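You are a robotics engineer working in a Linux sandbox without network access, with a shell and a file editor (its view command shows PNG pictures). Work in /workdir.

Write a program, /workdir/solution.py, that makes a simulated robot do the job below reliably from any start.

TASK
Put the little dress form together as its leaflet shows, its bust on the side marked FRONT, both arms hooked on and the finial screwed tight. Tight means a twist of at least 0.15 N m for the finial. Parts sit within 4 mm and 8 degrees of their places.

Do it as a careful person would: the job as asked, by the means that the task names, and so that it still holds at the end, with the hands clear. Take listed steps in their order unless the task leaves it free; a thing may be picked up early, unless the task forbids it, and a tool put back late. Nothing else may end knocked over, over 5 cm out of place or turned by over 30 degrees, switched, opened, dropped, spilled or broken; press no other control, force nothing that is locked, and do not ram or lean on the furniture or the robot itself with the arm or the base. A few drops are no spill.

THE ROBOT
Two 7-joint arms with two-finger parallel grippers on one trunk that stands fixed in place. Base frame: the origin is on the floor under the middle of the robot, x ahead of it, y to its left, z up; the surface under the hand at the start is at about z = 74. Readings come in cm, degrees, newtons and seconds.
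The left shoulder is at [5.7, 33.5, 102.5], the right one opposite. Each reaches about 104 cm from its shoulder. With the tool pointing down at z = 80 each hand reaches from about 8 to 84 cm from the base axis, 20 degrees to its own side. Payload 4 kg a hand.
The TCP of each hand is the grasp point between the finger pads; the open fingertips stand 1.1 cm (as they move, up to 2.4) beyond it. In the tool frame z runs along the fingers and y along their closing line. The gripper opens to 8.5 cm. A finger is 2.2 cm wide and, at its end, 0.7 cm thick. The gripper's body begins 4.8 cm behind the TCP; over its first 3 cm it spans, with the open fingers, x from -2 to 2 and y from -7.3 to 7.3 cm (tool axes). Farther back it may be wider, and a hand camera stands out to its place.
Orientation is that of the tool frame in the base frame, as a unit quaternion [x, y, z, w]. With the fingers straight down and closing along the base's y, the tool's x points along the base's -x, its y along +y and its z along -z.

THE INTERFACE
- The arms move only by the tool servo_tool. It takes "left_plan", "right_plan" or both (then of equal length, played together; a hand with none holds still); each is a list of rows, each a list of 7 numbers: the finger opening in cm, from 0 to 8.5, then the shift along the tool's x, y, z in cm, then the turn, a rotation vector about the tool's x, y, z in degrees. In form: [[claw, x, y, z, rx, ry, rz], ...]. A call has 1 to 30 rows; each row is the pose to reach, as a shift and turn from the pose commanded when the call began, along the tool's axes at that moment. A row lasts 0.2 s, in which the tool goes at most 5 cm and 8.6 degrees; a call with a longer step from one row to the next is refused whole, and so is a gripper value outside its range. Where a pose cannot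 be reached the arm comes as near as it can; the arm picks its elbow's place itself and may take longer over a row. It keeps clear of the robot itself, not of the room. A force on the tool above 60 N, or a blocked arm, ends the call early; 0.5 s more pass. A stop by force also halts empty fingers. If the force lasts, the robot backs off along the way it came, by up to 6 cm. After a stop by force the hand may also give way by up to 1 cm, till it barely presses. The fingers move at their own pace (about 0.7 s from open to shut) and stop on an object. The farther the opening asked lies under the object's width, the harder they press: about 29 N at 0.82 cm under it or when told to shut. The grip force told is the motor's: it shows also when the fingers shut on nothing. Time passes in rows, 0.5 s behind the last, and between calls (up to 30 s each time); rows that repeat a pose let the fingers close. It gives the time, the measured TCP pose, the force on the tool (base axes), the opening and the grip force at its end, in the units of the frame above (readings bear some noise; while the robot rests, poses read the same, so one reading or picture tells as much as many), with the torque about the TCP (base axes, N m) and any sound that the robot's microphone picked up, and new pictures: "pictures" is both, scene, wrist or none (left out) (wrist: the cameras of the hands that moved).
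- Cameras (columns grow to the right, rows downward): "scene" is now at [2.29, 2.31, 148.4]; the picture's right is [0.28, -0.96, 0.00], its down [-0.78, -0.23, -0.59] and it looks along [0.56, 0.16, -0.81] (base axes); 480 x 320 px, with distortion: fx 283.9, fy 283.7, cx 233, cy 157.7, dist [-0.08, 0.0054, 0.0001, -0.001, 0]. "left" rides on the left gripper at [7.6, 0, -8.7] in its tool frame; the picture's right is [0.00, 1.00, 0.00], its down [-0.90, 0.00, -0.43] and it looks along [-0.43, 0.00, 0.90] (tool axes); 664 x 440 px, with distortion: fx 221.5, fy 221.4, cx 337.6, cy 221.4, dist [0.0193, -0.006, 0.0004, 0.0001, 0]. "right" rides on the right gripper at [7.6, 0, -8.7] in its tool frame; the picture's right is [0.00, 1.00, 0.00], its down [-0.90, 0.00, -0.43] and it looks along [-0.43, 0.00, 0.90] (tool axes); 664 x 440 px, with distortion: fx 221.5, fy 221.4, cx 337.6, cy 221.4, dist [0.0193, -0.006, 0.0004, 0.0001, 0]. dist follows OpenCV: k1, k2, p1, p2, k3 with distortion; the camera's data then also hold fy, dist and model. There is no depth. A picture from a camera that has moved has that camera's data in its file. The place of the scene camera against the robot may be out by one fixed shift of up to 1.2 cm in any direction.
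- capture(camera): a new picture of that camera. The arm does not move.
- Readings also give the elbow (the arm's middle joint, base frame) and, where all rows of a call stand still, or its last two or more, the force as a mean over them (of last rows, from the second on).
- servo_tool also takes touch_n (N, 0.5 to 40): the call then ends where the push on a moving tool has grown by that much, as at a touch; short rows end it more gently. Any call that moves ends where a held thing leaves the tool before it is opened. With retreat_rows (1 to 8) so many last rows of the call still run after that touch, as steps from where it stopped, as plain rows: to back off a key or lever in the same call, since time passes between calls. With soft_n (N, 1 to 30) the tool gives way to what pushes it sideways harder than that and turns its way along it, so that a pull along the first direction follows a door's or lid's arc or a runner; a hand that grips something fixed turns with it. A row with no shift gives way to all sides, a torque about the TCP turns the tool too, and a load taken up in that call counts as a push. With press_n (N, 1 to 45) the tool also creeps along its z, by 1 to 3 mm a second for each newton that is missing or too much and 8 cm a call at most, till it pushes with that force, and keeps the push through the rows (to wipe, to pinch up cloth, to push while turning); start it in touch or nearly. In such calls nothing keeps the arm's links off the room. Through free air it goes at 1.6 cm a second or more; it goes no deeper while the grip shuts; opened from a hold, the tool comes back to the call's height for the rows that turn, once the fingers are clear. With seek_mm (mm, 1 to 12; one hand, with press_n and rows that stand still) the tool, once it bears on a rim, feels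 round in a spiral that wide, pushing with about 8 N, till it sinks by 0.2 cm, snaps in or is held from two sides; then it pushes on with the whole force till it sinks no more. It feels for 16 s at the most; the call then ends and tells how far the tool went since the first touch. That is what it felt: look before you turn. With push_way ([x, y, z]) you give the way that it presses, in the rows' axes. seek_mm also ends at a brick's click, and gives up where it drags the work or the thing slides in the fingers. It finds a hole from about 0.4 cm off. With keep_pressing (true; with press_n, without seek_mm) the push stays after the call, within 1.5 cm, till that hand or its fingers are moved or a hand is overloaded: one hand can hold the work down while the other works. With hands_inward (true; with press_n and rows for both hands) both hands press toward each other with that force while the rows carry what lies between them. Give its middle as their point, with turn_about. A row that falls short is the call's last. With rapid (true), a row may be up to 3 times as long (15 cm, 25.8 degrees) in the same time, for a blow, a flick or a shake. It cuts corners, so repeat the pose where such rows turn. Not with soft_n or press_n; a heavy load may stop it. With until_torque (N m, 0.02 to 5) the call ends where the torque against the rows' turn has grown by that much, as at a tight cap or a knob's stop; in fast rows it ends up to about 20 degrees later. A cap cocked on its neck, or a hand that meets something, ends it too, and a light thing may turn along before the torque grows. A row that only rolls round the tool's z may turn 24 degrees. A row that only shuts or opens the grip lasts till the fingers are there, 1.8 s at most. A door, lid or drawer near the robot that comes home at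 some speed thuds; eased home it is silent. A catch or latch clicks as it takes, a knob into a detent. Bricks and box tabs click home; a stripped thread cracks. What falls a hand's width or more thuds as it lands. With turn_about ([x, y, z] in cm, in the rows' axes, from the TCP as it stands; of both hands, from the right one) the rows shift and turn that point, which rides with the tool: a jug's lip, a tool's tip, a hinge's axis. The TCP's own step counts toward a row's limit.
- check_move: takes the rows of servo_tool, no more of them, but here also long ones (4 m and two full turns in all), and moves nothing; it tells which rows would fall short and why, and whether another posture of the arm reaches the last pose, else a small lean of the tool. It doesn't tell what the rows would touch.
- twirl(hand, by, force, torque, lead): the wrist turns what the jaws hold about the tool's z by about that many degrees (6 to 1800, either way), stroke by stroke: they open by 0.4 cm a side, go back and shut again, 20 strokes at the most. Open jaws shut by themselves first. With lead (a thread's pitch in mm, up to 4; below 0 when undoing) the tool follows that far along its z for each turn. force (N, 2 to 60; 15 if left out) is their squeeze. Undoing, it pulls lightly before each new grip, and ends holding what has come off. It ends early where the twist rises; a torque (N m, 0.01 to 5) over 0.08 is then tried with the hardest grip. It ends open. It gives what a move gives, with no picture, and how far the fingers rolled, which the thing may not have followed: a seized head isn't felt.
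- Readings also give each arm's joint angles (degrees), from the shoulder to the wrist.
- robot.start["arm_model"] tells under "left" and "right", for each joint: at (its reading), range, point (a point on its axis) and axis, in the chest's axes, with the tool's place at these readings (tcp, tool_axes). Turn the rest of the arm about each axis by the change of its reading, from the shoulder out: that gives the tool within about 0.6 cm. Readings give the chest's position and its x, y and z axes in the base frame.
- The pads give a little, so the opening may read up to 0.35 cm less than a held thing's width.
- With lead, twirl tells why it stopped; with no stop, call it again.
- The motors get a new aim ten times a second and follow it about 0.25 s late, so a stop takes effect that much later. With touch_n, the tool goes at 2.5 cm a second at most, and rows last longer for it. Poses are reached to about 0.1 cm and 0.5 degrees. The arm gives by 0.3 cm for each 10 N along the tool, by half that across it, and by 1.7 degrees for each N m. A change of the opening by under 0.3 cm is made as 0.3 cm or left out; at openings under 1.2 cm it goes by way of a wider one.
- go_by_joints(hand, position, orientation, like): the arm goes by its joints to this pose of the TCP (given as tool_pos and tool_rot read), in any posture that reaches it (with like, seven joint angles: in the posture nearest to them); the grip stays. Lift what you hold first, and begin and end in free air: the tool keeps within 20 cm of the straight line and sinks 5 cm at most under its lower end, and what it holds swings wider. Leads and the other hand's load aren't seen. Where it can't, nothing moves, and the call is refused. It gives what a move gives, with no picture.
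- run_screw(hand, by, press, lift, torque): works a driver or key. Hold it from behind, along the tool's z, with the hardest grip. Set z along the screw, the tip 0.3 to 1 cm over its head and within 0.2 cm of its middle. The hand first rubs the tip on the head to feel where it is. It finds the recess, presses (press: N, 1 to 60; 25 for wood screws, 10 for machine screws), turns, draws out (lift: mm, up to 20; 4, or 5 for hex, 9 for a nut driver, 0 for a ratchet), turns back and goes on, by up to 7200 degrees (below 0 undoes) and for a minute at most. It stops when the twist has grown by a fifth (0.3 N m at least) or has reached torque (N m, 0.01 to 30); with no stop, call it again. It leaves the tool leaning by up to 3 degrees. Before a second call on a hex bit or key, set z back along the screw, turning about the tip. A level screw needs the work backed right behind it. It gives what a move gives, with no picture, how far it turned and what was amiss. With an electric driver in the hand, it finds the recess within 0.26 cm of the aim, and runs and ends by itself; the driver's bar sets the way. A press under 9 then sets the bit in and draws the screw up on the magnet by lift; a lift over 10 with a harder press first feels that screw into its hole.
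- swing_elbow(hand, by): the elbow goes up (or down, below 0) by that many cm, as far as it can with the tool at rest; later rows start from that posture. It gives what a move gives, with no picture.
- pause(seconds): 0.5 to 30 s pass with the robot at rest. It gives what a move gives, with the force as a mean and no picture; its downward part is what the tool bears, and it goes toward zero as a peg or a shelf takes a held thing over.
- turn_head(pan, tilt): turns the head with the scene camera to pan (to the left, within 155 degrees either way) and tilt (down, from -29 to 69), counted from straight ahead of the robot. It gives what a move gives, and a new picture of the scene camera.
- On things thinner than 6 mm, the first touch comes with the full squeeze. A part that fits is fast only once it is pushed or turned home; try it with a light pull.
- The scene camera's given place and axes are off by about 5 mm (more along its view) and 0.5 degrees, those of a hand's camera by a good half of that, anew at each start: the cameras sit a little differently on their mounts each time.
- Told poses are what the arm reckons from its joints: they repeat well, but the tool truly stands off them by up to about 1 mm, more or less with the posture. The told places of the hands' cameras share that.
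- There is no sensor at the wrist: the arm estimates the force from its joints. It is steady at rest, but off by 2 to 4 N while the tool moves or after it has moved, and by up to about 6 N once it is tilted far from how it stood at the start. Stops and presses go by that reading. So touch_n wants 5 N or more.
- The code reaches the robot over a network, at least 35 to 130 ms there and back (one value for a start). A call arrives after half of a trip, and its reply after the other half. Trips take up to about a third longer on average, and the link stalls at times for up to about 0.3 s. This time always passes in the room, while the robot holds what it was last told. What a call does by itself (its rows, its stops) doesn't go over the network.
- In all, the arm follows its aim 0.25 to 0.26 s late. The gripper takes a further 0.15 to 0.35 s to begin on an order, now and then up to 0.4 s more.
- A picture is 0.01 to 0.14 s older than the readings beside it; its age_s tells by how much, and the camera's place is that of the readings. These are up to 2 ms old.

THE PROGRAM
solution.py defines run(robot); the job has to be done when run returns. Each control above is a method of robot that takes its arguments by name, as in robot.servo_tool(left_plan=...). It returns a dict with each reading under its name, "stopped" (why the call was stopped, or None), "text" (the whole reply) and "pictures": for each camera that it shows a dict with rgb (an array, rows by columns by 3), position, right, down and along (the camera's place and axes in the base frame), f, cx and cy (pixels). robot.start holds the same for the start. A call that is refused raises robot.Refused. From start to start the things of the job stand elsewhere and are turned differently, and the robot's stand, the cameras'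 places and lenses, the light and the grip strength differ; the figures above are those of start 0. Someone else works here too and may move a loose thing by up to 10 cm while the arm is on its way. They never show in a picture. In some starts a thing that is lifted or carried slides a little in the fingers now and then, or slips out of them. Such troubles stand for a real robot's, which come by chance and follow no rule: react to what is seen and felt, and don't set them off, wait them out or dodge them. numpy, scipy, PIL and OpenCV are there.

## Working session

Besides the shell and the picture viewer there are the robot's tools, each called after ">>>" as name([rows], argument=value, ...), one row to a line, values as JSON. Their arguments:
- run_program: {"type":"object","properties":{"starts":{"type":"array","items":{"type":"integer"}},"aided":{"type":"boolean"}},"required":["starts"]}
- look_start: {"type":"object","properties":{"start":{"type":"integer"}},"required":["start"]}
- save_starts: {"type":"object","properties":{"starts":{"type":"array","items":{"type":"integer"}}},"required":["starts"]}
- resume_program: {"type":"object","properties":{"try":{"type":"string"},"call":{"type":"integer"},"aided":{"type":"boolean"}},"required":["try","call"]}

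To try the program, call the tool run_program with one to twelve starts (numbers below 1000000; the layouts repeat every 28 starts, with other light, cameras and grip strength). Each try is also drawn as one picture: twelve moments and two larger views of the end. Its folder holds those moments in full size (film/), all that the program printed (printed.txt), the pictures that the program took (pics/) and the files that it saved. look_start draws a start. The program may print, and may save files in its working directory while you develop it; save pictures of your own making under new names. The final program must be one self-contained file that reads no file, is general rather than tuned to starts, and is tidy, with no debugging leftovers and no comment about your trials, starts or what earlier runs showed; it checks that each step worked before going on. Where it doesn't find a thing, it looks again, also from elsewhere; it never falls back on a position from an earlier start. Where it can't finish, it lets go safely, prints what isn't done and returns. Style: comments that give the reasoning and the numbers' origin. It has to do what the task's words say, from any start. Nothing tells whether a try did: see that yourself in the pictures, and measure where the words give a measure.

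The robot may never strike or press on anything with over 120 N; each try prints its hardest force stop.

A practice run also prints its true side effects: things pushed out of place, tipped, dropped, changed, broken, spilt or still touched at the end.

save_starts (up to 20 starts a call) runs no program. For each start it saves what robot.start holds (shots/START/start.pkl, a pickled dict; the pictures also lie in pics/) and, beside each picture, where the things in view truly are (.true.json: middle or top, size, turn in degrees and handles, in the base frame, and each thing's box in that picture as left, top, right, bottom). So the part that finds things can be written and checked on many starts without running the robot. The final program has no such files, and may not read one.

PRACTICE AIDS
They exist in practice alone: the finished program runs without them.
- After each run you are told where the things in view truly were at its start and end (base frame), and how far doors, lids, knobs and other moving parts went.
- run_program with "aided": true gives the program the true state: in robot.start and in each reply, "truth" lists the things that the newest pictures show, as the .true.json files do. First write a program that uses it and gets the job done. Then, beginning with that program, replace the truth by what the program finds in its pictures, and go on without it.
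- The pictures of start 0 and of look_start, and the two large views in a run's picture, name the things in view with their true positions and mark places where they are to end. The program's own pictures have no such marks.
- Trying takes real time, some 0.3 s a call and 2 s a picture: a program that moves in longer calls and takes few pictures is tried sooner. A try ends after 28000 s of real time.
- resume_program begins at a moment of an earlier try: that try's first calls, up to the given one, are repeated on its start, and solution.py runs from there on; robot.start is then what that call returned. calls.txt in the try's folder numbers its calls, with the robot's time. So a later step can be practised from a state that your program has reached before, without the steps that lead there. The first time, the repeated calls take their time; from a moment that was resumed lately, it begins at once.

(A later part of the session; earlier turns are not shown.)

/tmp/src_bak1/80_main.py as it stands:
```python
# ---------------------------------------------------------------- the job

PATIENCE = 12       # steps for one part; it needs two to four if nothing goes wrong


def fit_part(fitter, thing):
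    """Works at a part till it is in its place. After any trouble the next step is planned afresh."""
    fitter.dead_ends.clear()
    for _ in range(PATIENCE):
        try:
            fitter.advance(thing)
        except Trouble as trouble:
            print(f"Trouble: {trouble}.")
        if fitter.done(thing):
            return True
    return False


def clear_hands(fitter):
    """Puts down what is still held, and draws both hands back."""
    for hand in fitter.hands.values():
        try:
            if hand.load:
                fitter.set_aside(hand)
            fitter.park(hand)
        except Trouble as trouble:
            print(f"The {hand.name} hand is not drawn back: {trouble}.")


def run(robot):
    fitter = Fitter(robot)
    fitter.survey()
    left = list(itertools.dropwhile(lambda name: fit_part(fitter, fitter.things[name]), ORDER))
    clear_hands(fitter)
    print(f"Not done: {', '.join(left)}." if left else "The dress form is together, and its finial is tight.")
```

```bash
cd /workdir; cat src/70_work.py
```

```text
# ---------------------------------------------------------------- handling the parts

TOUCH = 7.0         # N; the force reading wanders by up to 4 N on the move
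ENTRY = 0.7         # a part is lined up this far over its entry
TIGHT = 0.15        # N m, from the task
PRESS = 0.65        # aiming this much too low presses with some 6.5 N, so that the foot does not turn along


class Fitter(Planner):
    """Takes the parts and puts them on the form."""

    tight = False

    def close_on(self, hand, grasp):
        """Shuts the fingers, and tells whether they stopped at the part's width."""
        self.grip(hand, 0.0)
        return abs(hand.gap - grasp.width + 0.1) < 0.35

    def take_charge(self, hand, thing, held, final):
        hand.load, hand.held, hand.width, hand.final, thing.pose = thing, held, hand.gap, final, None

    def let_go(self, hand, spare=NARROW):
        """Opens the fingers. Gives the part and the pose in which it was left."""
        thing, pose, hand.load = hand.load, hand.tool @ hand.held, None
        self.grip(hand, hand.width + spare)
        return thing, pose

    def pick(self, thing, hand, grasp):
        before = thing.pose
        self.grip(hand, OPEN)
        self.go_to(hand, *self.table_way(thing.solid, thing.pose, grasp))
        self.servo(hand, [hand.aim])
        self.recheck(self.look(hand), thing)
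        if np.linalg.norm(thing.middle - put(before, thing.solid.middle)) > 0.6:
            raise Moved(f"the {thing.name} has shifted")
        over, at = self.table_way(thing.solid, thing.pose, grasp)
        opening = grasp.width + self.spare(thing, (over, at), grasp.width)
        self.grip(hand, opening)
        self.move_free(hand, self.true_aim(hand, over))
        up = hand.aim
        stopped = self.move(hand, shift(z=at[2, 3] - hand.tool[2, 3]) @ up, 0.4, touch_n=TOUCH)
        if (stopped and hand.tool[2, 3] > at[2, 3] + 0.3) or not self.close_on(hand, grasp):
            found = "met something on the way down" if stopped else f"shut to {hand.gap:.1f} cm"
            self.grip(hand, opening)
            self.move_free(hand, up)
            thing.pose = None
            raise Moved(f"the fingers {found} at the {thing.name}")
        self.take_charge(hand, thing, inv(at) @ thing.pose, grasp.final)
        self.move_free(hand, up, 1.0)
        self.check_grasp(hand, [self.look(hand)])

    def put_down(self, hand, pose):
        thing = hand.load
        over, at = self.table_way(thing.solid, pose, Grasp(inv(hand.held), hand.width, 0, False))
        self.go_to(hand, over, at)
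        up = hand.aim
        self.move(hand, shift(z=0.6) @ at, 0.5, touch_n=TOUCH) or self.move(hand, shift(z=-0.15) @ at, 0.1, touch_n=TOUCH)
        thing, thing.pose = self.let_go(hand, self.spare(thing, (over, at), hand.width))
        self.move_free(hand, up, 1.0)
        self.grip(hand, OPEN)
        self.recheck(self.look(hand), thing)

    def set_aside(self, hand):
        """Puts the load down wherever there is room for it."""
        best = self.choose_spot(hand, hand.load, Grasp(inv(hand.held), hand.width, 0, False), None)
        if best is None:
            raise Trouble(f"no place is found for the {hand.load.name}")
        self.put_down(hand, best[1])

    def hand_over(self, giver, pose, grasp):
        thing, taker = giver.load, self.other(giver)
        self.go_to(giver, pose, pose @ shift(z=-BACK_OFF))
        self.grip(taker, OPEN)
        at = giver.tool @ giver.held @ grasp.tool
        self.go_to(taker, at @ shift(z=-BACK_OFF), at, fellow=giver.joints)
        self.servo(taker, [taker.aim])
        if not self.check_grasp(giver, [self.look(giver), self.look(taker)]):
            raise Trouble(f"the {thing.name} is not seen as it should sit in the hand")
        self.take_hold(taker, thing, grasp, giver.tool @ giver.held @ grasp.tool)
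        _, part = self.let_go(giver)
        self.take_charge(taker, thing, inv(taker.tool) @ part, grasp.final)
        self.move_free(giver, giver.aim @ shift(z=-BACK_OFF), 1.0)
        self.grip(giver, OPEN)
        self.check_grasp(taker, [self.look(taker), self.look(giver)])
        self.park(giver)

    # ------------------------------------------------------------ at the form

    def watch(self, worker, way, joint, *groups):
        """Brings the free hand's camera to where it sees the form, and these groups of points at a joint."""
        watcher = self.other(worker)
        groups = (*groups, skins((t.solid, t.pose) for t in self.things.values() if t.fitted))
        pose = self.viewpoint(watcher, way, [group[::len(group) // 60 + 1] for group in groups], joint)
        if pose is None:
            raise Trouble("the free hand finds no place to watch from")
        self.grip(watcher, OPEN)
        self.go_to(watcher, pose, fellow=worker.joints)
        self.servo(watcher, [watcher.aim])

    def attend(self, hand, seat):
        """Brings the part over its seat, and the other hand's camera to the side of it."""
        thing = hand.load
        way = self.form_way(thing, seat, inv(hand.held))
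        self.go_to(hand, *way)
        joint = (seat.host.pose @ seat.offset)[:3, 3] + (0 if thing.kind in ("pole", "arm") else way_in(thing.kind)) * UP
        host = put(seat.host.pose, seat.host.solid.skin)
        self.watch(hand, way, joint, skins(hand.carried()), host[np.argsort(np.linalg.norm(host - joint, axis=1))[:120]])

    def line_up(self, hand, seat):
        """Steers the part to stand just over its entry. Gives the way from there to the seat."""
        thing, watcher, planned = hand.load, self.other(hand), hand.held
        for attempt in range(5):
            views = [self.look(hand), self.look(watcher)]
            self.measure(views, seat.host, hand)
            place, part = seat.host.pose @ seat.offset, hand.tool @ hand.held
            if thing.kind in FRONTED and not attempt and better_reversed(thing.solid, part, views, self.known()) > 0.02:
                hand.held = hand.held @ turn(z=180)
                raise Moved(f"the {thing.name} faces the other way")
            slid, turned_by = gap(planned, hand.held)
            if slid > 0.6 or turned_by > 6:
                raise Moved(f"the {thing.name} has shifted in the fingers")
            goal = place @ shift(z=way_in(thing.kind) + ENTRY)
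            tip = (0, 0, -PEG if thing.kind == "arm" else 0)
            miss = put(goal, tip) - put(part, tip)
            self.note("miss", thing, miss, gap(part, goal))
            # The arm itself lands within about half a millimetre, so the demand eases as it tries.
            if np.linalg.norm(miss[:2]) < 0.05 + 0.025 * attempt and abs(miss[2]) < 0.3 and gap(part, goal)[1] < 1:
                return place[:3, 3] - part[:3, 3]
            if np.linalg.norm(miss) > ABOVE + 1.5:
                break
            self.move_free(hand, self.true_aim(hand, goal @ inv(hand.held)), 0.5)
        raise Moved(f"the {thing.name} does not come into line with the form")

    def press_home(self, hand, way):
        """Feels its way down, slowly at the entry and at the seat. Gives the height still left."""
        start, top, depth = hand.aim, hand.tool[2, 3], -way[2]
        stages = [(2.2, 0.1), (depth - 0.5, 0.5)] if depth > 3.5 else []
        for down, step in stages + [(depth + 0.4, 0.1)]:
            if self.move(hand, shift(*(way * down / depth)) @ start, step, touch_n=2 * TOUCH):
                break
        left = hand.tool[2, 3] - (top - depth)
        if left < 0.25:
            self.move(hand, shift(z=-0.6) @ hand.aim, 0.05, touch_n=12)
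        return left

    def start_thread(self, hand, way):
        """Sets the finial on its stud and gives it a first turn. Gives its height over the thread's start."""
        pole = self.things["pole"]
        # The arm yields by 0.75 mm a newton, so aiming 3 mm too low presses with 4 N.
        self.move(hand, shift(*(way + (THREAD - 0.3) * UP)) @ hand.aim, 0.1, touch_n=2 * TOUCH)
        axis = shift(*(hand.tool @ hand.held)[:3, 3])
        self.stroke(hand, axis, inv(axis) @ hand.aim, 0, -STROKE / 2)
        self.measure([self.look(hand), self.look(self.other(hand))], pole, hand)
        return (inv(pole.pose @ SEATS["finial"][1]) @ hand.tool @ hand.held)[2, 3] - THREAD

    def insert(self, hand, seat):
        thing, watcher = hand.load, self.other(hand)
        lower, over = (self.start_thread, THREAD) if thing.kind == "finial" else (self.press_home, 0.0)
        self.attend(hand, seat)
        for _ in range(3):
            way, start = self.line_up(hand, seat), hand.aim
            try:
                left = lower(hand, way)
            except Slipped as trouble:      # once on the pole it may well have slid home: that is seen below
                print(f"On the form {trouble}.")
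                self.grip(hand, hand.width + 1.2)
                break
            self.note("lowered", thing, left, hand.force)
            if left < (0.12 if over else 0.25):
                self.let_go(hand)
                break
            self.move_free(hand, placed(hand.aim, start[:3, 3]), 0.5)
            self.move_free(hand, start)
        else:
            self.move_free(hand, shift(z=ABOVE) @ start)
            raise Trouble(f"the {thing.name} sticks {left:.1f} cm over its place")
        # The pole is the same on all four sides, so its frame is made to follow the foot's.
        offset = SEATS["pole"][1] if thing.kind == "pole" else seat.offset
        thing.pose, thing.fitted = seat.host.pose @ offset @ shift(z=over), True
        self.move_free(hand, hand.aim @ shift(z=-BACK_OFF), 1.0)
        self.grip(hand, OPEN)
        if not self.measure([self.look(hand), self.look(watcher)], thing):
            thing.pose, thing.fitted = None, False
            raise Moved(f"the {thing.name} is not seen on the form")

    # ------------------------------------------------------------ screwing the finial down

    def stroke(self, hand, axis, tool, first, last):
        """Swings the tool round the z of `axis`. Twirl would need an upright hand, which is out of reach."""
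        spins = np.linspace(first, last, int(abs(last - first) / 8.4) + 2)[1:]
        self.servo(hand, [axis @ turn(z=spin) @ tool for spin in spins])

    def take_hold(self, hand, thing, grasp, at):
        """Moves in along the fingers to the pose `at`, and shuts them on a part of the form."""
        self.grip(hand, grasp.width + SPARE)
        self.move_free(hand, self.true_aim(hand, at @ shift(z=-BACK_OFF + 1.5)))
        if self.move(hand, self.true_aim(hand, at), 0.4, touch_n=TOUCH) or not self.close_on(hand, grasp):
            self.draw_back(hand, grasp.width + SPARE, at)
            raise Trouble(f"the {hand.name} hand did not get hold of the {thing.name}")

    def draw_back(self, hand, opening, at=None):
        self.grip(hand, opening)
        self.move_free(hand, (hand.aim if at is None else at) @ shift(z=-BACK_OFF), 1.0)
        self.grip(hand, OPEN)

    def screw_gap(self):
        """How far the finial is known to stand over its seat."""
        return (inv(self.things["pole"].pose @ SEATS["finial"][1]) @ self.things["finial"].pose)[2, 3]

    def run_down(self, hand, grasp, seat):
        """Turns the gripped finial stroke by stroke. Gives the greatest twist that one ended against."""
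        height, twists = max(0.0, self.screw_gap()), [0.0]
        axis = placed(seat.host.pose @ seat.offset, self.things["finial"].pose[:3, 3] - height * UP)
        tool = turn(z=-STROKE / 2) @ shift(z=-height) @ inv(axis) @ hand.aim
        # A stroke ends slowly: a fast arm swings past its aim, and coming back it takes the twist off.
        spins = np.r_[np.linspace(STROKE / 2, 4 - STROKE / 2, 13), np.linspace(3.2, 0, 5) - STROKE / 2]
        sink = PITCH * STROKE / 360
        for _ in range(int(height / sink) + 12):
            height = max(0.0, height - sink)
            self.servo(hand, [axis @ turn(z=spin) @ shift(z=height - PRESS) @ tool for spin in (spins[0], *spins)])
            # The torque reads up to 0.3 N m off after a move, but its drop as the fingers open is true.
            loaded = hand.torque[2]
            self.grip(hand, grasp.width + 1.0)
            twists.append(loaded - hand.torque[2])
            self.note("twist", self.things["finial"], twists[-1], height)
            if twists[-1] > TIGHT + 0.05 or sorted(twists)[-2] > TIGHT + 0.02:     # that drop scatters by 0.02
                break
            self.stroke(hand, axis, shift(z=height) @ tool, -STROKE / 2, STROKE / 2)
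            if not self.close_on(hand, grasp):
                break
        self.things["finial"].pose = axis @ shift(z=height)
        return max(twists)

    def tighten(self):
        """Screws the finial down, and checks both its twist and that it has come onto the cap."""
        finial = self.things["finial"]
        hand, grasp, seat = self.choose_turner()

        def first_grip():
            return placed(seat.host.pose @ seat.offset, finial.pose[:3, 3]) @ turn(z=STROKE / 2) @ grasp.tool

        way = [first_grip() @ shift(z=-BACK_OFF), first_grip(), *self.form_way(finial, seat, grasp.tool)[3:]]
        self.go_to(hand, *way)
        self.watch(hand, way, finial.pose[:3, 3], put(finial.pose, finial.solid.skin))
        self.check_finial()
        self.take_hold(hand, finial, grasp, first_grip())
        try:
            twist = self.run_down(hand, grasp, seat)
        finally:
            self.draw_back(hand, grasp.width + 1.2)
        self.check_finial()
        self.tight = twist > TIGHT + 0.02 and self.screw_gap() < 0.15
        if not self.tight:
            raise Trouble(f"the finial stands {self.screw_gap():.2f} cm over the cap and takes {twist:.2f} N m")

    def check_finial(self):
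        finial = self.things["finial"]
        if not self.measure([self.look(hand) for hand in self.hands.values()], finial):
            finial.pose, finial.fitted = None, False
            raise Moved("the finial is not seen on the form")

    # ------------------------------------------------------------ step by step

    def done(self, thing):
        return thing.fitted and (self.tight or thing.kind != "finial")

    def advance(self, thing):
        """Takes a part one step further from wherever it is."""
        if self.lost() or self.astray:
            self.find_lost()
            if thing in self.lost():
                raise Trouble(f"the {thing.name} is not found")
            if self.astray or self.things["foot"] in self.lost():
                raise Trouble("the foot is not found")
        hand = self.holder(thing)
        if thing.fitted:
            self.tighten()
            return
        if hand is None:
            self.pick(thing, *self.choose_pick(thing))
            return
        grasp = Grasp(inv(hand.held), hand.width, 0, hand.final)
        if best := hand.final and self.choose_seat(hand, thing, grasp.tool, grasp.width):
            self.insert(hand, best[1])
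        elif best := thing.kind == "arm" and self.choose_hand_over(hand, thing, grasp, self.seating_costs(thing)):
            self.hand_over(hand, *best[1])
        elif best := self.choose_spot(hand, thing, grasp, self.seating_costs(thing)):
            self.put_down(hand, best[1])
        else:
            raise Trouble(f"no way is found to go on with the {thing.name}")
```

```bash
cd /workdir; cat src/40_rig.py src/80_main.py
```

```text
# ---------------------------------------------------------------- moving and looking

class Slipped(Trouble):
    """The part is no longer between the fingers."""


class Refusal(Trouble):
    """The robot has refused a call, and has not moved."""


class Hand:
    """One arm with its gripper and camera."""

    def __init__(self, start, name):
        self.name, self.chain = name, Chain(start, name)
        self.mount = np.zeros(6)        # the camera's true pose in its told frame
        self.aim = None                 # the pose last commanded
        self.opening = OPEN             # the opening last commanded
        self.load = None                # the Thing in its fingers,
        self.held = None                # that thing's pose in the tool frame,
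        self.width = None               # its width there,
        self.final = False              # and whether the grasp is meant for fitting it
        self.update(start)
        self.aim = self.tool
        self.camera = inv(self.tool) @ View(start["pictures"][name], self.mount).told

    def update(self, reply):
        self.tool = shift(*reply[self.name + "_tool_pos"])
        self.tool[:3, :3] = Rotation.from_quat(reply[self.name + "_tool_rot"]).as_matrix()
        self.joints = np.array(reply[self.name + "_joint angles"], float)
        self.gap = float(reply[self.name + "_grip_width"])
        self.force = np.array(reply[self.name + "_wrist_force"], float)
        self.torque = np.array(reply[self.name + "_wrist_torque"], float)

    def carried(self):
        return [(self.load.solid, self.tool @ self.held)] if self.load else []

    def solids(self):
        return [(hand_at(self.gap), self.tool)] + self.carried()


# The links between the joints' points (and the tool's back end), with their radii and a margin.
LINKS = ((1, 3, 6.0), (3, 5, 5.5), (5, 6, 4.8))
PARKS = [(38, 33, 105), (48, 36, 122), (28, 50, 108), (56, 38, 110)]    # where the left hand waits; mirrored for the right
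TRUNK = np.array([(0, 0, z) for z in range(80, 156, 5)], float)     # the mast with the head on it


class Rig:
    """The robot, and what it knows of the table."""

    def __init__(self, robot):
        self.robot = robot
        self.hands = {name: Hand(robot.start, name) for name in HANDS}
        self.things = {name: Thing(name, name.split()[0]) for name in
                       ("foot", "bust", "hip", "waist", "pole", "arm 1", "arm 2", "finial", "cap")}
        self.room = None
        self.dead_ends = []     # (hand, pose) to which no way was found; they are not planned again

    def other(self, hand):
        return self.hands[OTHER[hand.name]]

    def call(self, control, **arguments):
        try:
            reply = getattr(self.robot, control)(**arguments)
        except self.robot.Refused as refusal:
            raise Refusal(str(refusal)) from None
        if control != "capture":        # a picture comes without readings
            for hand in self.hands.values():
                hand.update(reply)
        return reply

    def known(self, *but):
        """(solid, pose) of the parts that are neither lost nor held."""
        return [(t.solid, t.pose) for t in self.things.values() if t.pose is not None and t not in but]

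    # ------------------------------------------------------------ looking

    def view_of(self, hand, picture):
        view = View(picture, hand.mount, hand.tool, hand.gap)
        # The camera's told place strays from the tool's by a millimetre; it is the tool that is steered.
        view.told[:3, 3] += hand.tool[:3, 3] - (view.told @ inv(hand.camera))[:3, 3]
        view.hides = [(hand_at(h.gap, with_camera=h is not hand), h.tool) for h in self.hands.values()]
        return view

    def look(self, hand):
        return self.view_of(hand, self.call("capture", camera=hand.name)["pictures"][hand.name])

    # ------------------------------------------------------------ keeping clear

    def obstacles(self, *but, beside=None):
        """Points on everything to keep clear of; with `beside`, on that hand's fellow too."""
        solids = self.known(*but) + (self.other(beside).solids() if beside else [])
        return np.vstack([self.room.clutter, skins(solids)])

    def hand_clearance(self, poses, opening, points):
        """The least distance of the hand in these poses from the points and walls, and from the table."""
        shape, least, lowest = hand_at(opening), 5.0, np.inf
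        points = around(points, np.vstack([put(pose, shape.points) for pose in poses]), 3.0)
        for pose in poses:
            least = min(least, shape.distance(put(inv(pose), points), 3.0).min(initial=5.0))
            table, walls = self.room.distance(put(pose, shape.points))
            least, lowest = min(least, walls.min()), min(lowest, table.min())
        return least, lowest

    def load_clearance(self, solid, poses, points):
        least, points = 5.0, around(points, np.vstack([put(pose, solid.points) for pose in poses]), 3.0)
        for pose in poses:
            least = min(least, solid.distance(put(inv(pose), points), 3.0).min(initial=5.0),
                        self.room.distance(put(pose, solid.points))[1].min())
        return least

    def link_clearance(self, hand, path, points, fellow=None, alone=False):
        """The least distance of the arm's links from the points, the other arm and (unless `alone`) the room."""
        def balls(chain, joints):
            at = chain.forward(joints)[1]
            steps = np.linspace(0, 1, 8)[:, None]
            centres = np.concatenate([at[:, a, None] + steps * (at[:, b] - at[:, a])[:, None] for a, b, _ in LINKS], 1)
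            return centres.reshape(-1, 3), np.tile(np.repeat([r for *_, r in LINKS], len(steps)), len(at))
        centres, radii = balls(hand.chain, path)
        least = 5.0 if alone else min((cdist(TRUNK, centres) - radii - 12).min(),
                                      (np.minimum(*self.room.distance(centres)) - radii).min())
        points = around(points, centres, radii.max() + 5)[::2]
        if len(points):
            least = min(least, (cKDTree(points, balanced_tree=False).query(centres, distance_upper_bound=12)[0] - radii).min())
        if fellow is not None:
            theirs, their_radii = balls(self.other(hand).chain, fellow)
            tools = hand.chain.forward(path)[0]
            body = np.concatenate([put(tool, [(0, 0, -6), (0, 0, -14)]) for tool in tools])
            centres, radii = np.vstack([centres, body]), np.r_[radii, np.full(len(body), 8.0)]
            least = min(least, (cdist(centres, theirs) - radii[:, None] - their_radii).min())
        return least

    def clearance(self, hand, path, points):
        """The least room that the arm, hand and load have along a row of postures."""
        poses = hand.chain.forward(path)[0]
        least = min(self.link_clearance(hand, path, points, self.other(hand).joints),
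                    *self.hand_clearance(poses, max(hand.gap, hand.opening), points))
        if hand.load:
            poses = poses @ hand.held
            least = min(least, self.load_clearance(hand.load.solid, poses, points),
                        min(put(pose, hand.load.solid.points)[:, 2].min() for pose in poses) - self.room.table)
        return least

    # ------------------------------------------------------------ short moves

    def servo(self, hand, poses, **options):
        """Leads the tool through these poses. Gives why it stopped early, or None."""
        poses = list(poses) + [poses[-1]] * 2       # two more rows let it settle
        for first in range(0, len(poses), 30):
            part, base = poses[first:first + 30], hand.aim
            rows = [[float(hand.opening), *six(inv(base) @ pose).tolist()] for pose in part]
            stopped = self.call("servo_tool", pictures="none", **{hand.name + "_plan": rows}, **options)["stopped"]
            hand.aim = hand.tool if stopped else clean(part[-1])
            self.check_load(hand)
            if stopped:
                return stopped
        return None

    def move(self, hand, goal, step=3.0, **options):
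        return self.servo(hand, between(hand.aim, goal, step), **options)

    def move_free(self, hand, goal, step=2.0):
        """A straight move on which nothing ought to be met."""
        stopped = self.move(hand, goal, step)
        distance, turned_by = gap(hand.tool, goal)
        if stopped or distance > 0.9 or turned_by > 3:
            hand.aim = hand.aim if stopped else hand.tool
            raise Trouble(f"the {hand.name} hand ended {distance:.1f} cm short of its goal ({stopped})")

    def true_aim(self, hand, goal):
        """What to command so that the readings, which trail the aim a little, come to `goal`."""
        return placed(hand.aim @ inv(hand.tool) @ goal, goal[:3, 3] + hand.aim[:3, 3] - hand.tool[:3, 3])

    def grip(self, hand, opening):
        hand.opening = float(np.clip(opening, 0, OPEN))
        self.call("servo_tool", pictures="none", **{hand.name + "_plan": [[hand.opening] + [0.0] * 6] * 2})

    def check_load(self, hand):
        """The pads give by 0.35 cm at the most, so fingers that have shut further are empty."""
        if hand.load and hand.gap < hand.width - 0.55:
            lost, hand.load = hand.load, None
            raise Slipped(f"the {lost.name} has slipped out of the {hand.name} hand")

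    # ------------------------------------------------------------ long moves

    def waypoints(self, hand, goal, scattered):
        """Both ends of a way, then the same raised or drawn back, then some scattered round those."""
        chain, nodes = hand.chain, [hand.joints, goal]
        for joints in nodes[:2]:
            tool = chain.forward(joints)[0][0]
            home = (44, chain.side * 18, tool[2, 3]) - tool[:3, 3]
            for back, rise in ((0, 6), (0, 14), (0.3, 8), (0.6, 8), (0.6, 18), (1, 12), (1, 24), (-0.3, 10)):
                path = chain.follow(joints, between(tool, shift(*(back * home + rise * UP)) @ tool, 6.0))
                if path is not None:
                    nodes.append(path[-1])
        nodes += [np.r_[(a[:6] + b[:6]) / 2, c[6]] for a, b in zip(nodes[5:7], nodes[:-3:-1]) for c in (a, b)]
        random = np.random.default_rng(0)
        more = np.array([random.dirichlet([0.5, 0.5]) @ random.choice(nodes, 2) + random.normal(0, 12, 7)
                         for _ in range(scattered)]).reshape(-1, 7)
        return nodes + list(more[chain.within(more)])

    def route(self, hand, goal, scattered=0):
        """Postures to pass on the way to a posture: the shortest clear chain of straight lines in the joints."""
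        nodes, points = self.waypoints(hand, goal, scattered), self.obstacles(beside=hand)
        rooms = [self.clearance(hand, node[None], points) for node in nodes]
        if rooms[1] < 0:
            return None
        tips = hand.chain.forward(nodes)[0][:, :3, 3]
        cost = {(a, b): 8 + np.linalg.norm(tips[a] - tips[b]) + 0.15 * np.abs(nodes[a] - nodes[b]).max()
                for a, b in itertools.permutations(range(len(nodes)), 2) if all(k < 2 or rooms[k] > 2 for k in (a, b))}
        checked = set()
        for _ in range(300):
            best = {0: (0.0, [0])}
            for _ in range(4):
                for (a, b), length in cost.items():
                    if a in best and best[a][0] + length < best.get(b, (np.inf,))[0]:
                        best[b] = (best[a][0] + length, best[a][1] + [b])
            if 1 not in best:
                break
            order = best[1][1]
            for a, b in zip(order, order[1:]):
                if (a, b) not in checked:
                    # A way keeps 2 cm of room, or nearly as much as its ends have.
                    count = int(np.abs(nodes[a] - nodes[b]) @ (0.5, 0.5, 0.35, 0.35, 0.2, 0.2, 0.1) / 1.2) + 2
                    least = min(2.0, *(rooms[k] - 0.2 * abs(rooms[k]) - 0.1 for k in (a, b)))
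                    if self.clearance(hand, np.linspace(nodes[a], nodes[b], count), points) < least:
                        del cost[a, b]
                        break
                    checked.add((a, b))
            else:
                return [nodes[k] for k in order[1:]]
        return None

    def travel(self, hand, joints, alone=False):
        """Takes the arm to a posture. Unless it is to go `alone`, the other arm makes way if it has to."""
        if np.abs(joints - hand.joints).max() < 0.5:
            return
        stops = self.route(hand, joints)
        if stops is None and not alone and self.park(self.other(hand), np.linspace(hand.joints, joints, 12)):
            stops = self.route(hand, joints)
        stops = stops or self.route(hand, joints, 40)
        if stops is None:
            self.dead_ends.append((hand, hand.chain.forward(joints)[0][0]))
            raise Trouble(f"the {hand.name} arm finds no clear way")
        for stop in stops:
            # Short legs hold the robot to the line that was checked.
            count = int((np.abs(stop - hand.joints) / (35, 35, 45, 45, 60, 45, 110)).max()) + 1
            for posture in np.linspace(hand.joints, stop, count + 1)[1:]:
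                self.leg(hand, posture)

    def leg(self, hand, posture, halvings=2):
        """One move by the joints. If the robot refuses it, it is halved, and at last led by rows."""
        goal = hand.chain.forward(posture)[0][0]
        try:
            stopped = self.call("go_by_joints", hand=hand.name, position=goal[:3, 3].tolist(), like=posture.tolist(),
                                orientation=Rotation.from_matrix(goal[:3, :3]).as_quat().tolist())["stopped"]
        except Refusal:
            if halvings:
                self.leg(hand, (hand.joints + posture) / 2, halvings - 1)
                self.leg(hand, posture, halvings - 1)
                return
            stopped = self.move(hand, goal, 0.5, touch_n=15)
        arrived = not stopped and gap(hand.tool, goal)[0] < 0.6
        hand.aim = goal if arrived else hand.tool
        self.check_load(hand)
        if not arrived:
            raise Trouble(f"the {hand.name} arm was stopped on its way ({stopped})")

    def posture_for(self, hand, poses, points, fellow=None):
        """A posture for the first pose from which the arm can go straight on through the others."""
        if any(tried is hand and np.less(gap(pose, poses[0]), (2.5, 12)).all() for tried, pose in self.dead_ends):
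            return None
        line = [p for a, b in zip(poses, poses[1:]) for p in between(a, b)]
        for joints in hand.chain.postures(poses[0])[:5]:
            path = hand.chain.follow(joints, [poses[0]] + line)
            if path is not None and self.link_clearance(hand, path, points, fellow) > 1.5:
                return joints
        return None

    def go_to(self, hand, *poses, fellow=None):
        """Takes the tool to the first pose, in a posture that suits the others too.

        The other arm makes way, unless it holds something or has to stay in the posture `fellow`.
        """
        joints, other = self.posture_for(hand, poses, self.obstacles(), fellow), self.other(hand)
        if joints is None:
            self.dead_ends.append((hand, poses[0]))
            raise Trouble(f"the {hand.name} arm has no posture for its next move")
        alone, ahead = fellow is not None or other.load is not None, hand.chain.follow(joints, [poses[0], *poses])
        ahead = joints[None] if ahead is None else ahead
        if not alone and self.room_beside(other, other.joints, ahead) < 2.9:
            self.park(other, ahead)
        self.travel(hand, joints, alone)

    def room_beside(self, hand, joints, busy):
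        """The room between an empty hand's arm in this posture, and the other arm in the postures `busy`."""
        other, points = self.other(hand), put(hand.chain.forward(joints)[0][0], hand_at(OPEN).skin)
        return min(self.link_clearance(other, busy, points, joints, alone=True),
                   self.hand_clearance(other.chain.forward(busy)[0], OPEN, points)[0])

    def park(self, hand, busy=None):
        """Draws a hand back, high over the table, and out of the way of the other arm's postures `busy`.

        Tells if it had to move.
        """
        side, points, options = hand.chain.side, self.obstacles(), []
        for (x, y, z), head in itertools.product(PARKS, (90, 180, 270)):
            pose = placed(lean(side * head, 0), (x, side * y, z))
            joints = self.posture_for(hand, [pose], points)
            if joints is not None and self.hand_clearance([pose], OPEN, points)[0] > 2.5:
                room = 3.0 if busy is None else min(3.0, self.room_beside(hand, joints, busy))
                options.append((10 * (2.9 - room) + PARKS.index((x, y, z)) + abs(joints[6] - hand.joints[6]) / 200, joints))
            if head == 270 and any(cost < PARKS.index((x, y, z)) + 1 for cost, _ in options):
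                break
        if not options:
            raise Trouble(f"the {hand.name} arm finds no place to wait")
        joints = min(options, key=lambda option: option[0])[1]
        if np.linalg.norm(hand.chain.forward(joints)[0][0, :3, 3] - hand.tool[:3, 3]) < 3:
            return False
        self.travel(hand, joints, alone=busy is not None)
        return True


# ---------------------------------------------------------------- the job

PATIENCE = 20       # steps for one part; it needs two to four if nothing goes wrong


def fit_part(fitter, thing):
    """Works at a part till it is in its place. After any trouble the next step is planned afresh."""
    fitter.dead_ends.clear()
    failures = 0    # in a row, with the part in the hand
    for _ in range(PATIENCE):
        try:
            if failures == 3:       # it may sit otherwise than is thought: on the table it is seen afresh
                failures = 0
                fitter.set_aside(fitter.holder(thing))
            else:
                fitter.advance(thing)
        except Trouble as trouble:
            print(f"Trouble: {trouble}.")
            failures += 1
        if not fitter.holder(thing):
            failures = 0
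        if fitter.done(thing):
            return True
    return False


def clear_hands(fitter):
    """Puts down what is still held, and draws both hands back."""
    for hand in fitter.hands.values():
        try:
            if hand.load:
                fitter.set_aside(hand)
            fitter.park(hand)
        except Trouble as trouble:
            print(f"The {hand.name} hand is not drawn back: {trouble}.")


def run(robot):
    fitter = Fitter(robot)
    try:
        fitter.survey()
    except Trouble as trouble:      # the parts that are still missing are sought again below
        print(f"Trouble: {trouble}.")
    left = list(itertools.dropwhile(lambda name: fit_part(fitter, fitter.things[name]), ORDER))
    clear_hands(fitter)
    print(f"Not done: {', '.join(left)}." if left else "The dress form is together, and its finial is tight.")
```

```bash
cd /workdir; cat src/50_eyes.py src/24_survey.py
```

```text
# ---------------------------------------------------------------- keeping track of the parts

TABLE = 74.0
# Where the left hand looks from, as (x, y, z, head, tilt, flip); the right hand mirrors them. The
# hand turns by half a turn on the way, which tells a camera's errors from a part's place.
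STATIONS = [(50, 20, 102, 90, 0, False), (67, 27, 100, 0, 25, True), (66, 6, 98, 0, 30, True), (52, 8, 96, 180, 0, False)]


class Moved(Trouble):
    """Something is not where it was last seen."""


class Watch(Rig):
    """Finds the parts, and looks at them again whenever it matters."""

    astray = False      # the form has been moved, and is not found again yet

    def loads(self):
        return [pair for hand in self.hands.values() for pair in hand.carried()]

    def holder(self, thing):
        return next((hand for hand in self.hands.values() if hand.load is thing), None)

    def lost(self):
        return [thing for thing in self.things.values() if thing.pose is None and not self.holder(thing)]

    def sweep(self, hand, stations):
        """Pictures from high over the table. A station gives way to the form and the other hand."""
        views, side = [], hand.chain.side
        self.grip(hand, OPEN)
        for x, y, z, head, tilt, flip in stations:
            points = self.obstacles(beside=hand)
            poses = (placed(lean(side * head, tilt, flip), (x - back, side * (y + out), z + rise))
                     for back, out, rise in ((0, 0, 0), (0, 0, 6), (0, 8, 4), (8, 4, 6), (8, 14, 6), (16, 8, 6)))
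            pose = next((p for p in poses if self.hand_clearance([p], OPEN, points)[0] > 2.9
                         and self.posture_for(hand, [p], points) is not None), None)
            try:
                if pose is not None:
                    self.go_to(hand, pose)
                    self.servo(hand, [hand.aim])
                    views.append(self.look(hand))
            except Trouble as trouble:
                print(f"A viewpoint is left out: {trouble}.")
        self.park(hand)
        return views

    def find(self, views, hull, may_have_fallen=False):
        """Seeks all lost parts in these views, the large ones first."""
        for thing in self.lost():
            thing.pose = search(thing.kind, thing.solid, hull, views, self.room.cells, self.known() + self.loads(),
                                FALLEN.get(thing.kind, ()) if may_have_fallen else ())

    def find_form(self, views):
        """Seeks the form, which was moved, in these views."""
        x, y, _ = self.things["foot"].middle
        cells = self.room.cells & (np.hypot(GRID_X[:, None] - x, GRID_Y - y) < 14)
        pose = search("foot", self.form(), Hull(views, TABLE, self.loads()), views, cells, self.loose() + self.loads())
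        self.astray = pose is None
        if pose is not None:
            self.shift_form(pose)

    def survey(self):
        """Maps the table, finds the parts, and calibrates both hands' cameras on them."""
        views = [self.view_of(hand, self.robot.start["pictures"][hand.name]) for hand in self.hands.values()]
        mounts = [hand.mount for hand in self.hands.values()]
        adjust([], views, (12, 8, 5, 3), mounts=mounts)
        self.room = Room(Hull(views, TABLE))
        for hand in self.hands.values():
            views += self.sweep(hand, STATIONS)
        hull = Hull(views, TABLE)
        self.room = Room(hull)
        self.find(views, hull)
        found = [thing for thing in self.things.values() if thing.pose is not None]
        fits = [on_table(thing.kind, thing.pose) for thing in found]
        for fit in fits:
            fit.slack[2] = 0.2
        adjust(fits, views, (4, 3, 2, 2), mounts=mounts)
        for thing, fit in zip(found, fits):
            thing.pose = fit.pose
        self.room.note_clutter(Hull(views, TABLE), self.known())

    def find_lost(self):
        """Looks the table over again, with the hands that are free."""
        views = [view for hand in self.hands.values() if not hand.load for view in self.sweep(hand, STATIONS)]
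        if self.astray:
            self.find_form(views)
        tall = [(t.solid, t.pose) for t in self.things.values() if t.fitted and t.pose is not None]
        self.find(views, Hull(views, TABLE, tall + self.loads()), may_have_fallen=True)

    def recheck(self, view, wanted):
        """Sees whether a part, and the loose ones around it, still lie where they lay."""
        place, gone = wanted.middle, []
        for thing in self.things.values():
            if thing.pose is None or thing.fitted or np.linalg.norm(thing.middle - place) > 25:
                continue
            fit = on_table(thing.kind, thing.pose, 0.3 if thing is wanted else 0.15)
            adjust([fit], [view], (6, 4, 2, 2) if thing is wanted else (4, 2), self.known(thing) + self.loads())
            self.note("recheck", thing, fit)
            if fit.seen > 20 and fit.support < (0.45 if thing is wanted else 0.25):
                gone.append(thing)
            elif thing is wanted:
                thing.pose = fit.pose
        for thing in gone:
            thing.pose = None
        if gone:
            raise Moved(f"the {' and the '.join(thing.name for thing in gone)} is no longer where it lay")

    # ------------------------------------------------------------ the form, and what a hand holds

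    def form(self, *but):
        """The parts fitted so far as one solid, in the foot's frame."""
        to_foot = inv(self.things["foot"].pose)
        return Solid([(material, put(to_foot @ thing.pose, corners)) for thing in self.things.values()
                      if thing.fitted and thing not in but for material, corners in thing.solid.pieces])

    def shift_form(self, pose):
        change = pose @ inv(self.things["foot"].pose)
        for thing in self.things.values():
            if thing.fitted:
                thing.pose = clean(change @ thing.pose)

    def loose(self):
        return self.known(*[thing for thing in self.things.values() if thing.fitted])

    def in_hand(self, hand, views, others, roll=1.0):
        """A fit of the hand's load. The pads hold it across: it can slide and turn between them,
        and roll about its own z by some `roll` degrees."""
        pose = hand.tool @ hand.held
        about = hand.tool @ shift(z=fingertip(hand.gap) - 1) @ turn(y=np.degrees(np.arctan2(*hand.held[[0, 2], 2])))
        best = Fit(hand.load.solid, pose, about, [0.25, 0.12, 0.25, 1.5, 3, roll])
        adjust([best], views, (6, 4, 3, 2), others)
        # Once the part has slid, edges of the background lie nearer than its own: so start elsewhere too.
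        for far, enough in ((0.4, 0.72), (0.9, 0.5), (1.6, 0.4)):
            for x, z, pitch in np.vstack([np.eye(3), -np.eye(3)]) * far if best.support < enough else ():
                fit = Fit(hand.load.solid, pose, about, [1.5 * far, 0.12, 1.5 * far, 1.5, 15 * far, roll])
                fit.change[[0, 2, 4]] = x, z, 12 * pitch
                adjust([fit], views, (16 * far, 10 * far, 3, 2), others)
                if fit.support > best.support + 0.03:
                    best = fit
        self.note("in hand", hand.load, best)
        return best

    def check_grasp(self, hand, views):
        """Measures how the load sits in the hand. An arm is round, and rolls as the fingers shut."""
        fit = self.in_hand(hand, views, self.known(), 8.0 if hand.load.kind == "arm" and len(views) > 1 else 1.5)
        if fit.support > 0.35:
            hand.held = inv(hand.tool) @ fit.pose
        return fit.support > 0.35

    def measure(self, views, host, hand=None):
        """Measures the form, its part `host` and a hand's load in the same views.

        The cameras' errors then hardly enter into how they stand to one another. Tells whether
        the host is seen where it belongs.
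        """
        foot, others = self.things["foot"], self.loose()
        whole = Fit(self.form(), foot.pose, foot.pose, (0.6, 0.6, 0.05, 0.05, 0.05, 3))
        drifts = [view.drift for view in views[1:]]
        adjust([whole], views, (8, 5, 3), others + self.loads(), drifts=drifts)
        self.note("form", foot, whole)
        if whole.support < 0.35:
            self.find_form(views)
            raise Moved("the form is no longer where it stood")
        self.shift_form(whole.pose)
        fits = [Fit(host.solid, host.pose, host.pose, (0.1, 0.1, 0.3 if host.kind == "finial" else 0.05, 0.3, 0.3, 2))]
        if hand:
            fits.append(self.in_hand(hand, views, self.known()))
        adjust(fits, views, (5, 3, 2, 2), self.known(host), drifts=drifts)
        self.note("host", host, fits[0])
        host.pose = fits[0].pose
        if hand:
            self.note("load", hand.load, fits[1])
            if fits[1].support < 0.3:
                raise Trouble(f"the {hand.load.name} is not seen as it should sit in the hand")
            hand.held = inv(hand.tool) @ fits[1].pose
        return fits[0].support > 0.35 or fits[0].seen < 15

    def note(self, *details):
        pass


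# ---------------------------------------------------------------- finding things on the table

CELL = 0.4
GRID_X, GRID_Y = np.arange(26, 100, CELL), np.arange(-76, 72, CELL)
PART_LEVELS = (0.6, 1.5, 2.2, 3.8, 5.5, 7.4)        # heights over the table at which shapes are compared
LEVELS = (0.0, *PART_LEVELS, 10, 13, 16, 20)


class Hull:
    """What the views show of the space over the table, level by level.

    A place is empty if any view sees the table's colour through it. `full` is 1 elsewhere,
    `looks[material]` tells how much a place looks like that material in the views that see it.
    """

    def __init__(self, views, table, screens=()):
        self.table = table
        x, y = np.meshgrid(GRID_X, GRID_Y, indexing="ij")
        self.places = np.stack([np.stack([x, y, np.full_like(x, table + h)], -1) for h in LEVELS])
        shape = self.places.shape[:3]
        self.full, self.count, looks = np.ones(shape), np.zeros(shape), np.zeros((4, *shape))
        for view in views:
            relative = cv2.GaussianBlur(view.rgb, (0, 0), 0.8) / view.cloth
            layers = np.dstack([resemblance(relative, m) for m in (FABRIC, WOOD, BRASS, STEEL, CLOTH)])
            layers[..., 4] = cv2.erode(cv2.GaussianBlur(layers[..., 4], (0, 0), 0.7), np.ones((2, 2)))
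            pixels, inside = view.project(self.places)
            column, row = np.round(pixels[inside]).astype(int).T
            inside[inside] = free = ~covered(view, [*view.hides, *screens], 4)[row, column]
            values = layers[row[free], column[free]]
            self.full[inside] = np.minimum(self.full[inside], 1 - values[:, 4])
            looks[:, inside] += values[:, :4].T
            self.count[inside] += 1
        self.looks = looks / np.maximum(self.count, 1)

    def near(self, solid, pose, margin):
        """The cells over which a solid lies, or comes within `margin` of."""
        mask = np.ones(self.full.shape[1:], bool)
        i, j = np.round((put(pose, solid.skin)[:, :2] - (GRID_X[0], GRID_Y[0])) / CELL).astype(int).T
        mask[i.clip(0, len(GRID_X) - 1), j.clip(0, len(GRID_Y) - 1)] = False
        return ndimage.distance_transform_edt(mask) * CELL <= margin

    def matches(self, kind, down, allowed, taken):
        """The likeliest poses of a part that rests one way up, with its middle over `allowed` cells.

        A pose scores for cells inside the shape that are full and of the right material, and
        loses for full cells just around it. Cells that are `taken` by other parts do neither.
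        """
        solid, found = SHAPES[kind], []
        rows, columns = (np.flatnonzero(allowed.any(axis)) for axis in (1, 0))
        if not len(rows):
            return []
        half = int(solid.radius / CELL) + 5
        window = np.s_[max(0, rows[0] - half):rows[-1] + half, max(0, columns[0] - half):columns[-1] + half]
        span = np.arange(-half, half + 1) * CELL
        full = (self.full * (self.count > 0) * ~taken)[(slice(None), *window)].astype(np.float32)
        rest, pairs, inner, outer = resting(kind, down), [], 0, 0
        for level, h in enumerate(PART_LEVELS, 1):
            points = put(inv(rest), np.array(list(itertools.product(span, span, [h]))))
            distance = solid.distance(points).reshape(len(span), -1)
            if distance.min() > 0:
                continue
            for material in set(solid.materials) - {DARK}:
                inside = solid.distance(points, material=material).reshape(distance.shape) <= 0.05
                if inside.any():
                    pairs.append((full[level] * (0.3 + 0.7 * self.looks[material, level][window]), inside, True))
                    inner += inside.sum()
            around = (ndimage.distance_transform_edt(distance > 0.05) * CELL - 1.0) ** 2 < 0.25
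            pairs.append((full[level], around, False))
            outer += around.sum()
        period = 360 if down != STANDING else SYMMETRY[kind] or 1
        for yaw in np.arange(0, period, 4 if kind == "pole" else 12):
            spin = cv2.getRotationMatrix2D((half, half), float(yaw), 1.0)
            score = sum(cv2.filter2D(image.astype(np.float32), -1,
                                     cv2.warpAffine(mask.astype(np.float32), spin, mask.shape), borderType=0)
                        / (inner if inside else -1.6 * outer) for image, mask, inside in pairs)
            score = np.where(allowed[window], score, -1)
            for _ in range(2):
                i, j = np.unravel_index(score.argmax(), score.shape)
                place = self.places[0][window][i, j]
                found.append((float(score[i, j]), shift(*place) @ turn(z=yaw) @ rest))
                score[max(0, i - 6):i + 7, max(0, j - 6):j + 7] = -1
        best = []
        for score, pose in sorted(found, key=lambda f: -f[0]):
            if score > 0.15 and len(best) < 6 and all(
                    np.linalg.norm(put(pose, solid.middle) - put(p, solid.middle)) > 2 or gap(pose, p)[1] > 40
                    for _, p in best):
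                best.append((score, pose))
        return best


def covered(view, things, margin):
    """The pixels that these solids cover, or come within `margin` px of."""
    mask = np.zeros(view.rgb.shape[:2], np.uint8)
    for solid, pose in things:
        for corners in solid.corners:
            seen = put(inv(view.pose) @ pose, corners)
            if (seen[:, 2] > 0.3).sum() > 2:
                flat = seen[:, :2] / np.maximum(seen[:, 2:], 0.3)
                pixels = flat * view.focus + view.centre        # the lens bends by less than the margin
                cv2.fillConvexPoly(mask, cv2.convexHull(np.round(pixels).astype(np.int32)), 1)
    return cv2.dilate(mask, np.ones((2 * margin + 1,) * 2, np.uint8)) > 0


def best_views(views, point, count):
    """The views that show a place largest and clear of the hands."""
    def remoteness(view):
        pixel, inside = view.project(point[None], border=12)
        if not inside[0] or view.cast(view.to_flat(pixel), view.hides)[0][0] < np.inf:
            return np.inf
        sight = point - view.pose[:3, 3]
        return np.linalg.norm(sight) / (0.5 + max(0, -unit(sight)[2]))
    return [view for view in sorted(views, key=remoteness)[:count] if remoteness(view) < np.inf]


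def search(kind, solid, hull, views, allowed, others, fallen=()):
    """The best pose of a part among the hull's matches, or None if none is borne out by its edges.

    It is sought in its usual rests, and in the less likely ones `fallen`.
    """
    taken = np.zeros_like(allowed)
    for other in others:
        taken |= hull.near(*other, 0.3)
    best, best_score = None, 0
    matches = [(score, pose, 0.04 * (down in fallen)) for down in (*RESTS[kind], *fallen)
               for score, pose in hull.matches(kind, down, allowed & ~taken, taken)]
    for score, pose, doubt in matches:
        fit = on_table(kind, pose, solid=solid)
        seeing = best_views(views, put(pose, fit.solid.middle), 3)
        if seeing and score > 0.6 * max(match[0] for match in matches):
            adjust([fit], seeing, (6, 4, 3, 2), others)
            if fit.support > 0.45 and fit.support + 0.5 * score - doubt > best_score:
                best, best_score = fit.pose, fit.support + 0.5 * score - doubt
    if best is not None and kind in FRONTED and best[2, 2] > 0.95 and better_reversed(solid, best, views, others) > 0:
        return best @ turn(z=180)
    return best


class Room:
    """The table's height and bounds, and whatever stands on it that is not of the kit."""

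    LEAFLET_SLOPE = np.radians(55)      # the leaflets lean back at 52 degrees to the table

    def __init__(self, hull):
        self.table = hull.table
        blocked = ndimage.median_filter(hull.full[0], (9, 1)) > 0.5
        columns = blocked[(GRID_X > 35) & (GRID_X < 72)].mean(0)
        self.left = min(GRID_Y[(columns > 0.9) & (GRID_Y > 30)], default=GRID_Y[-1])
        # The free table ends at `back`, for each y. What juts out of a leaflet's foot for less than
        # 12 cm is a part that stands close to it. A leaflet counts 2 cm wider on each side.
        back = GRID_X[-1] - CELL * np.logical_and.accumulate(blocked[::-1]).sum(0)
        self.back = ndimage.minimum_filter1d(ndimage.grey_closing(back.clip(78), 31), 11)
        self.cells = (GRID_X[:, None] > 30) & (GRID_X[:, None] < np.minimum(self.back, 94)) & (GRID_Y < self.left - 1.5)
        self.clutter = np.zeros((0, 3))

    def note_clutter(self, hull, parts):
        """Keeps what is full in the hull and is no known part, as points to stay clear of."""
        strange = self.cells & (GRID_X[:, None] < self.back - 0.8)
        for solid, pose in parts:
            strange &= ~hull.near(solid, pose, 1.7)
        full = np.logical_and.accumulate(hull.full[1:] > 0.6, axis=0) & strange
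        full &= ndimage.binary_opening(full[0], np.ones((3, 3)))
        rim = full & ~ndimage.binary_erosion(full, np.ones((3, 5, 5)), border_value=0)
        rim[:, ::2] = rim[:, :, ::2] = False
        points = hull.places[1:][rim]
        self.clutter = np.vstack([points, points + 0.7 * UP])

    def distance(self, points):
        """Of each point: the distance from the table, and from the wall and the leaflets."""
        x, y, z = np.moveaxis(points, -1, 0)
        slope = self.LEAFLET_SLOPE
        behind = (np.interp(y, GRID_Y, self.back) - x) * np.sin(slope) + (z - self.table) * np.cos(slope)
        return z - self.table, np.minimum(behind, self.left - y)
```

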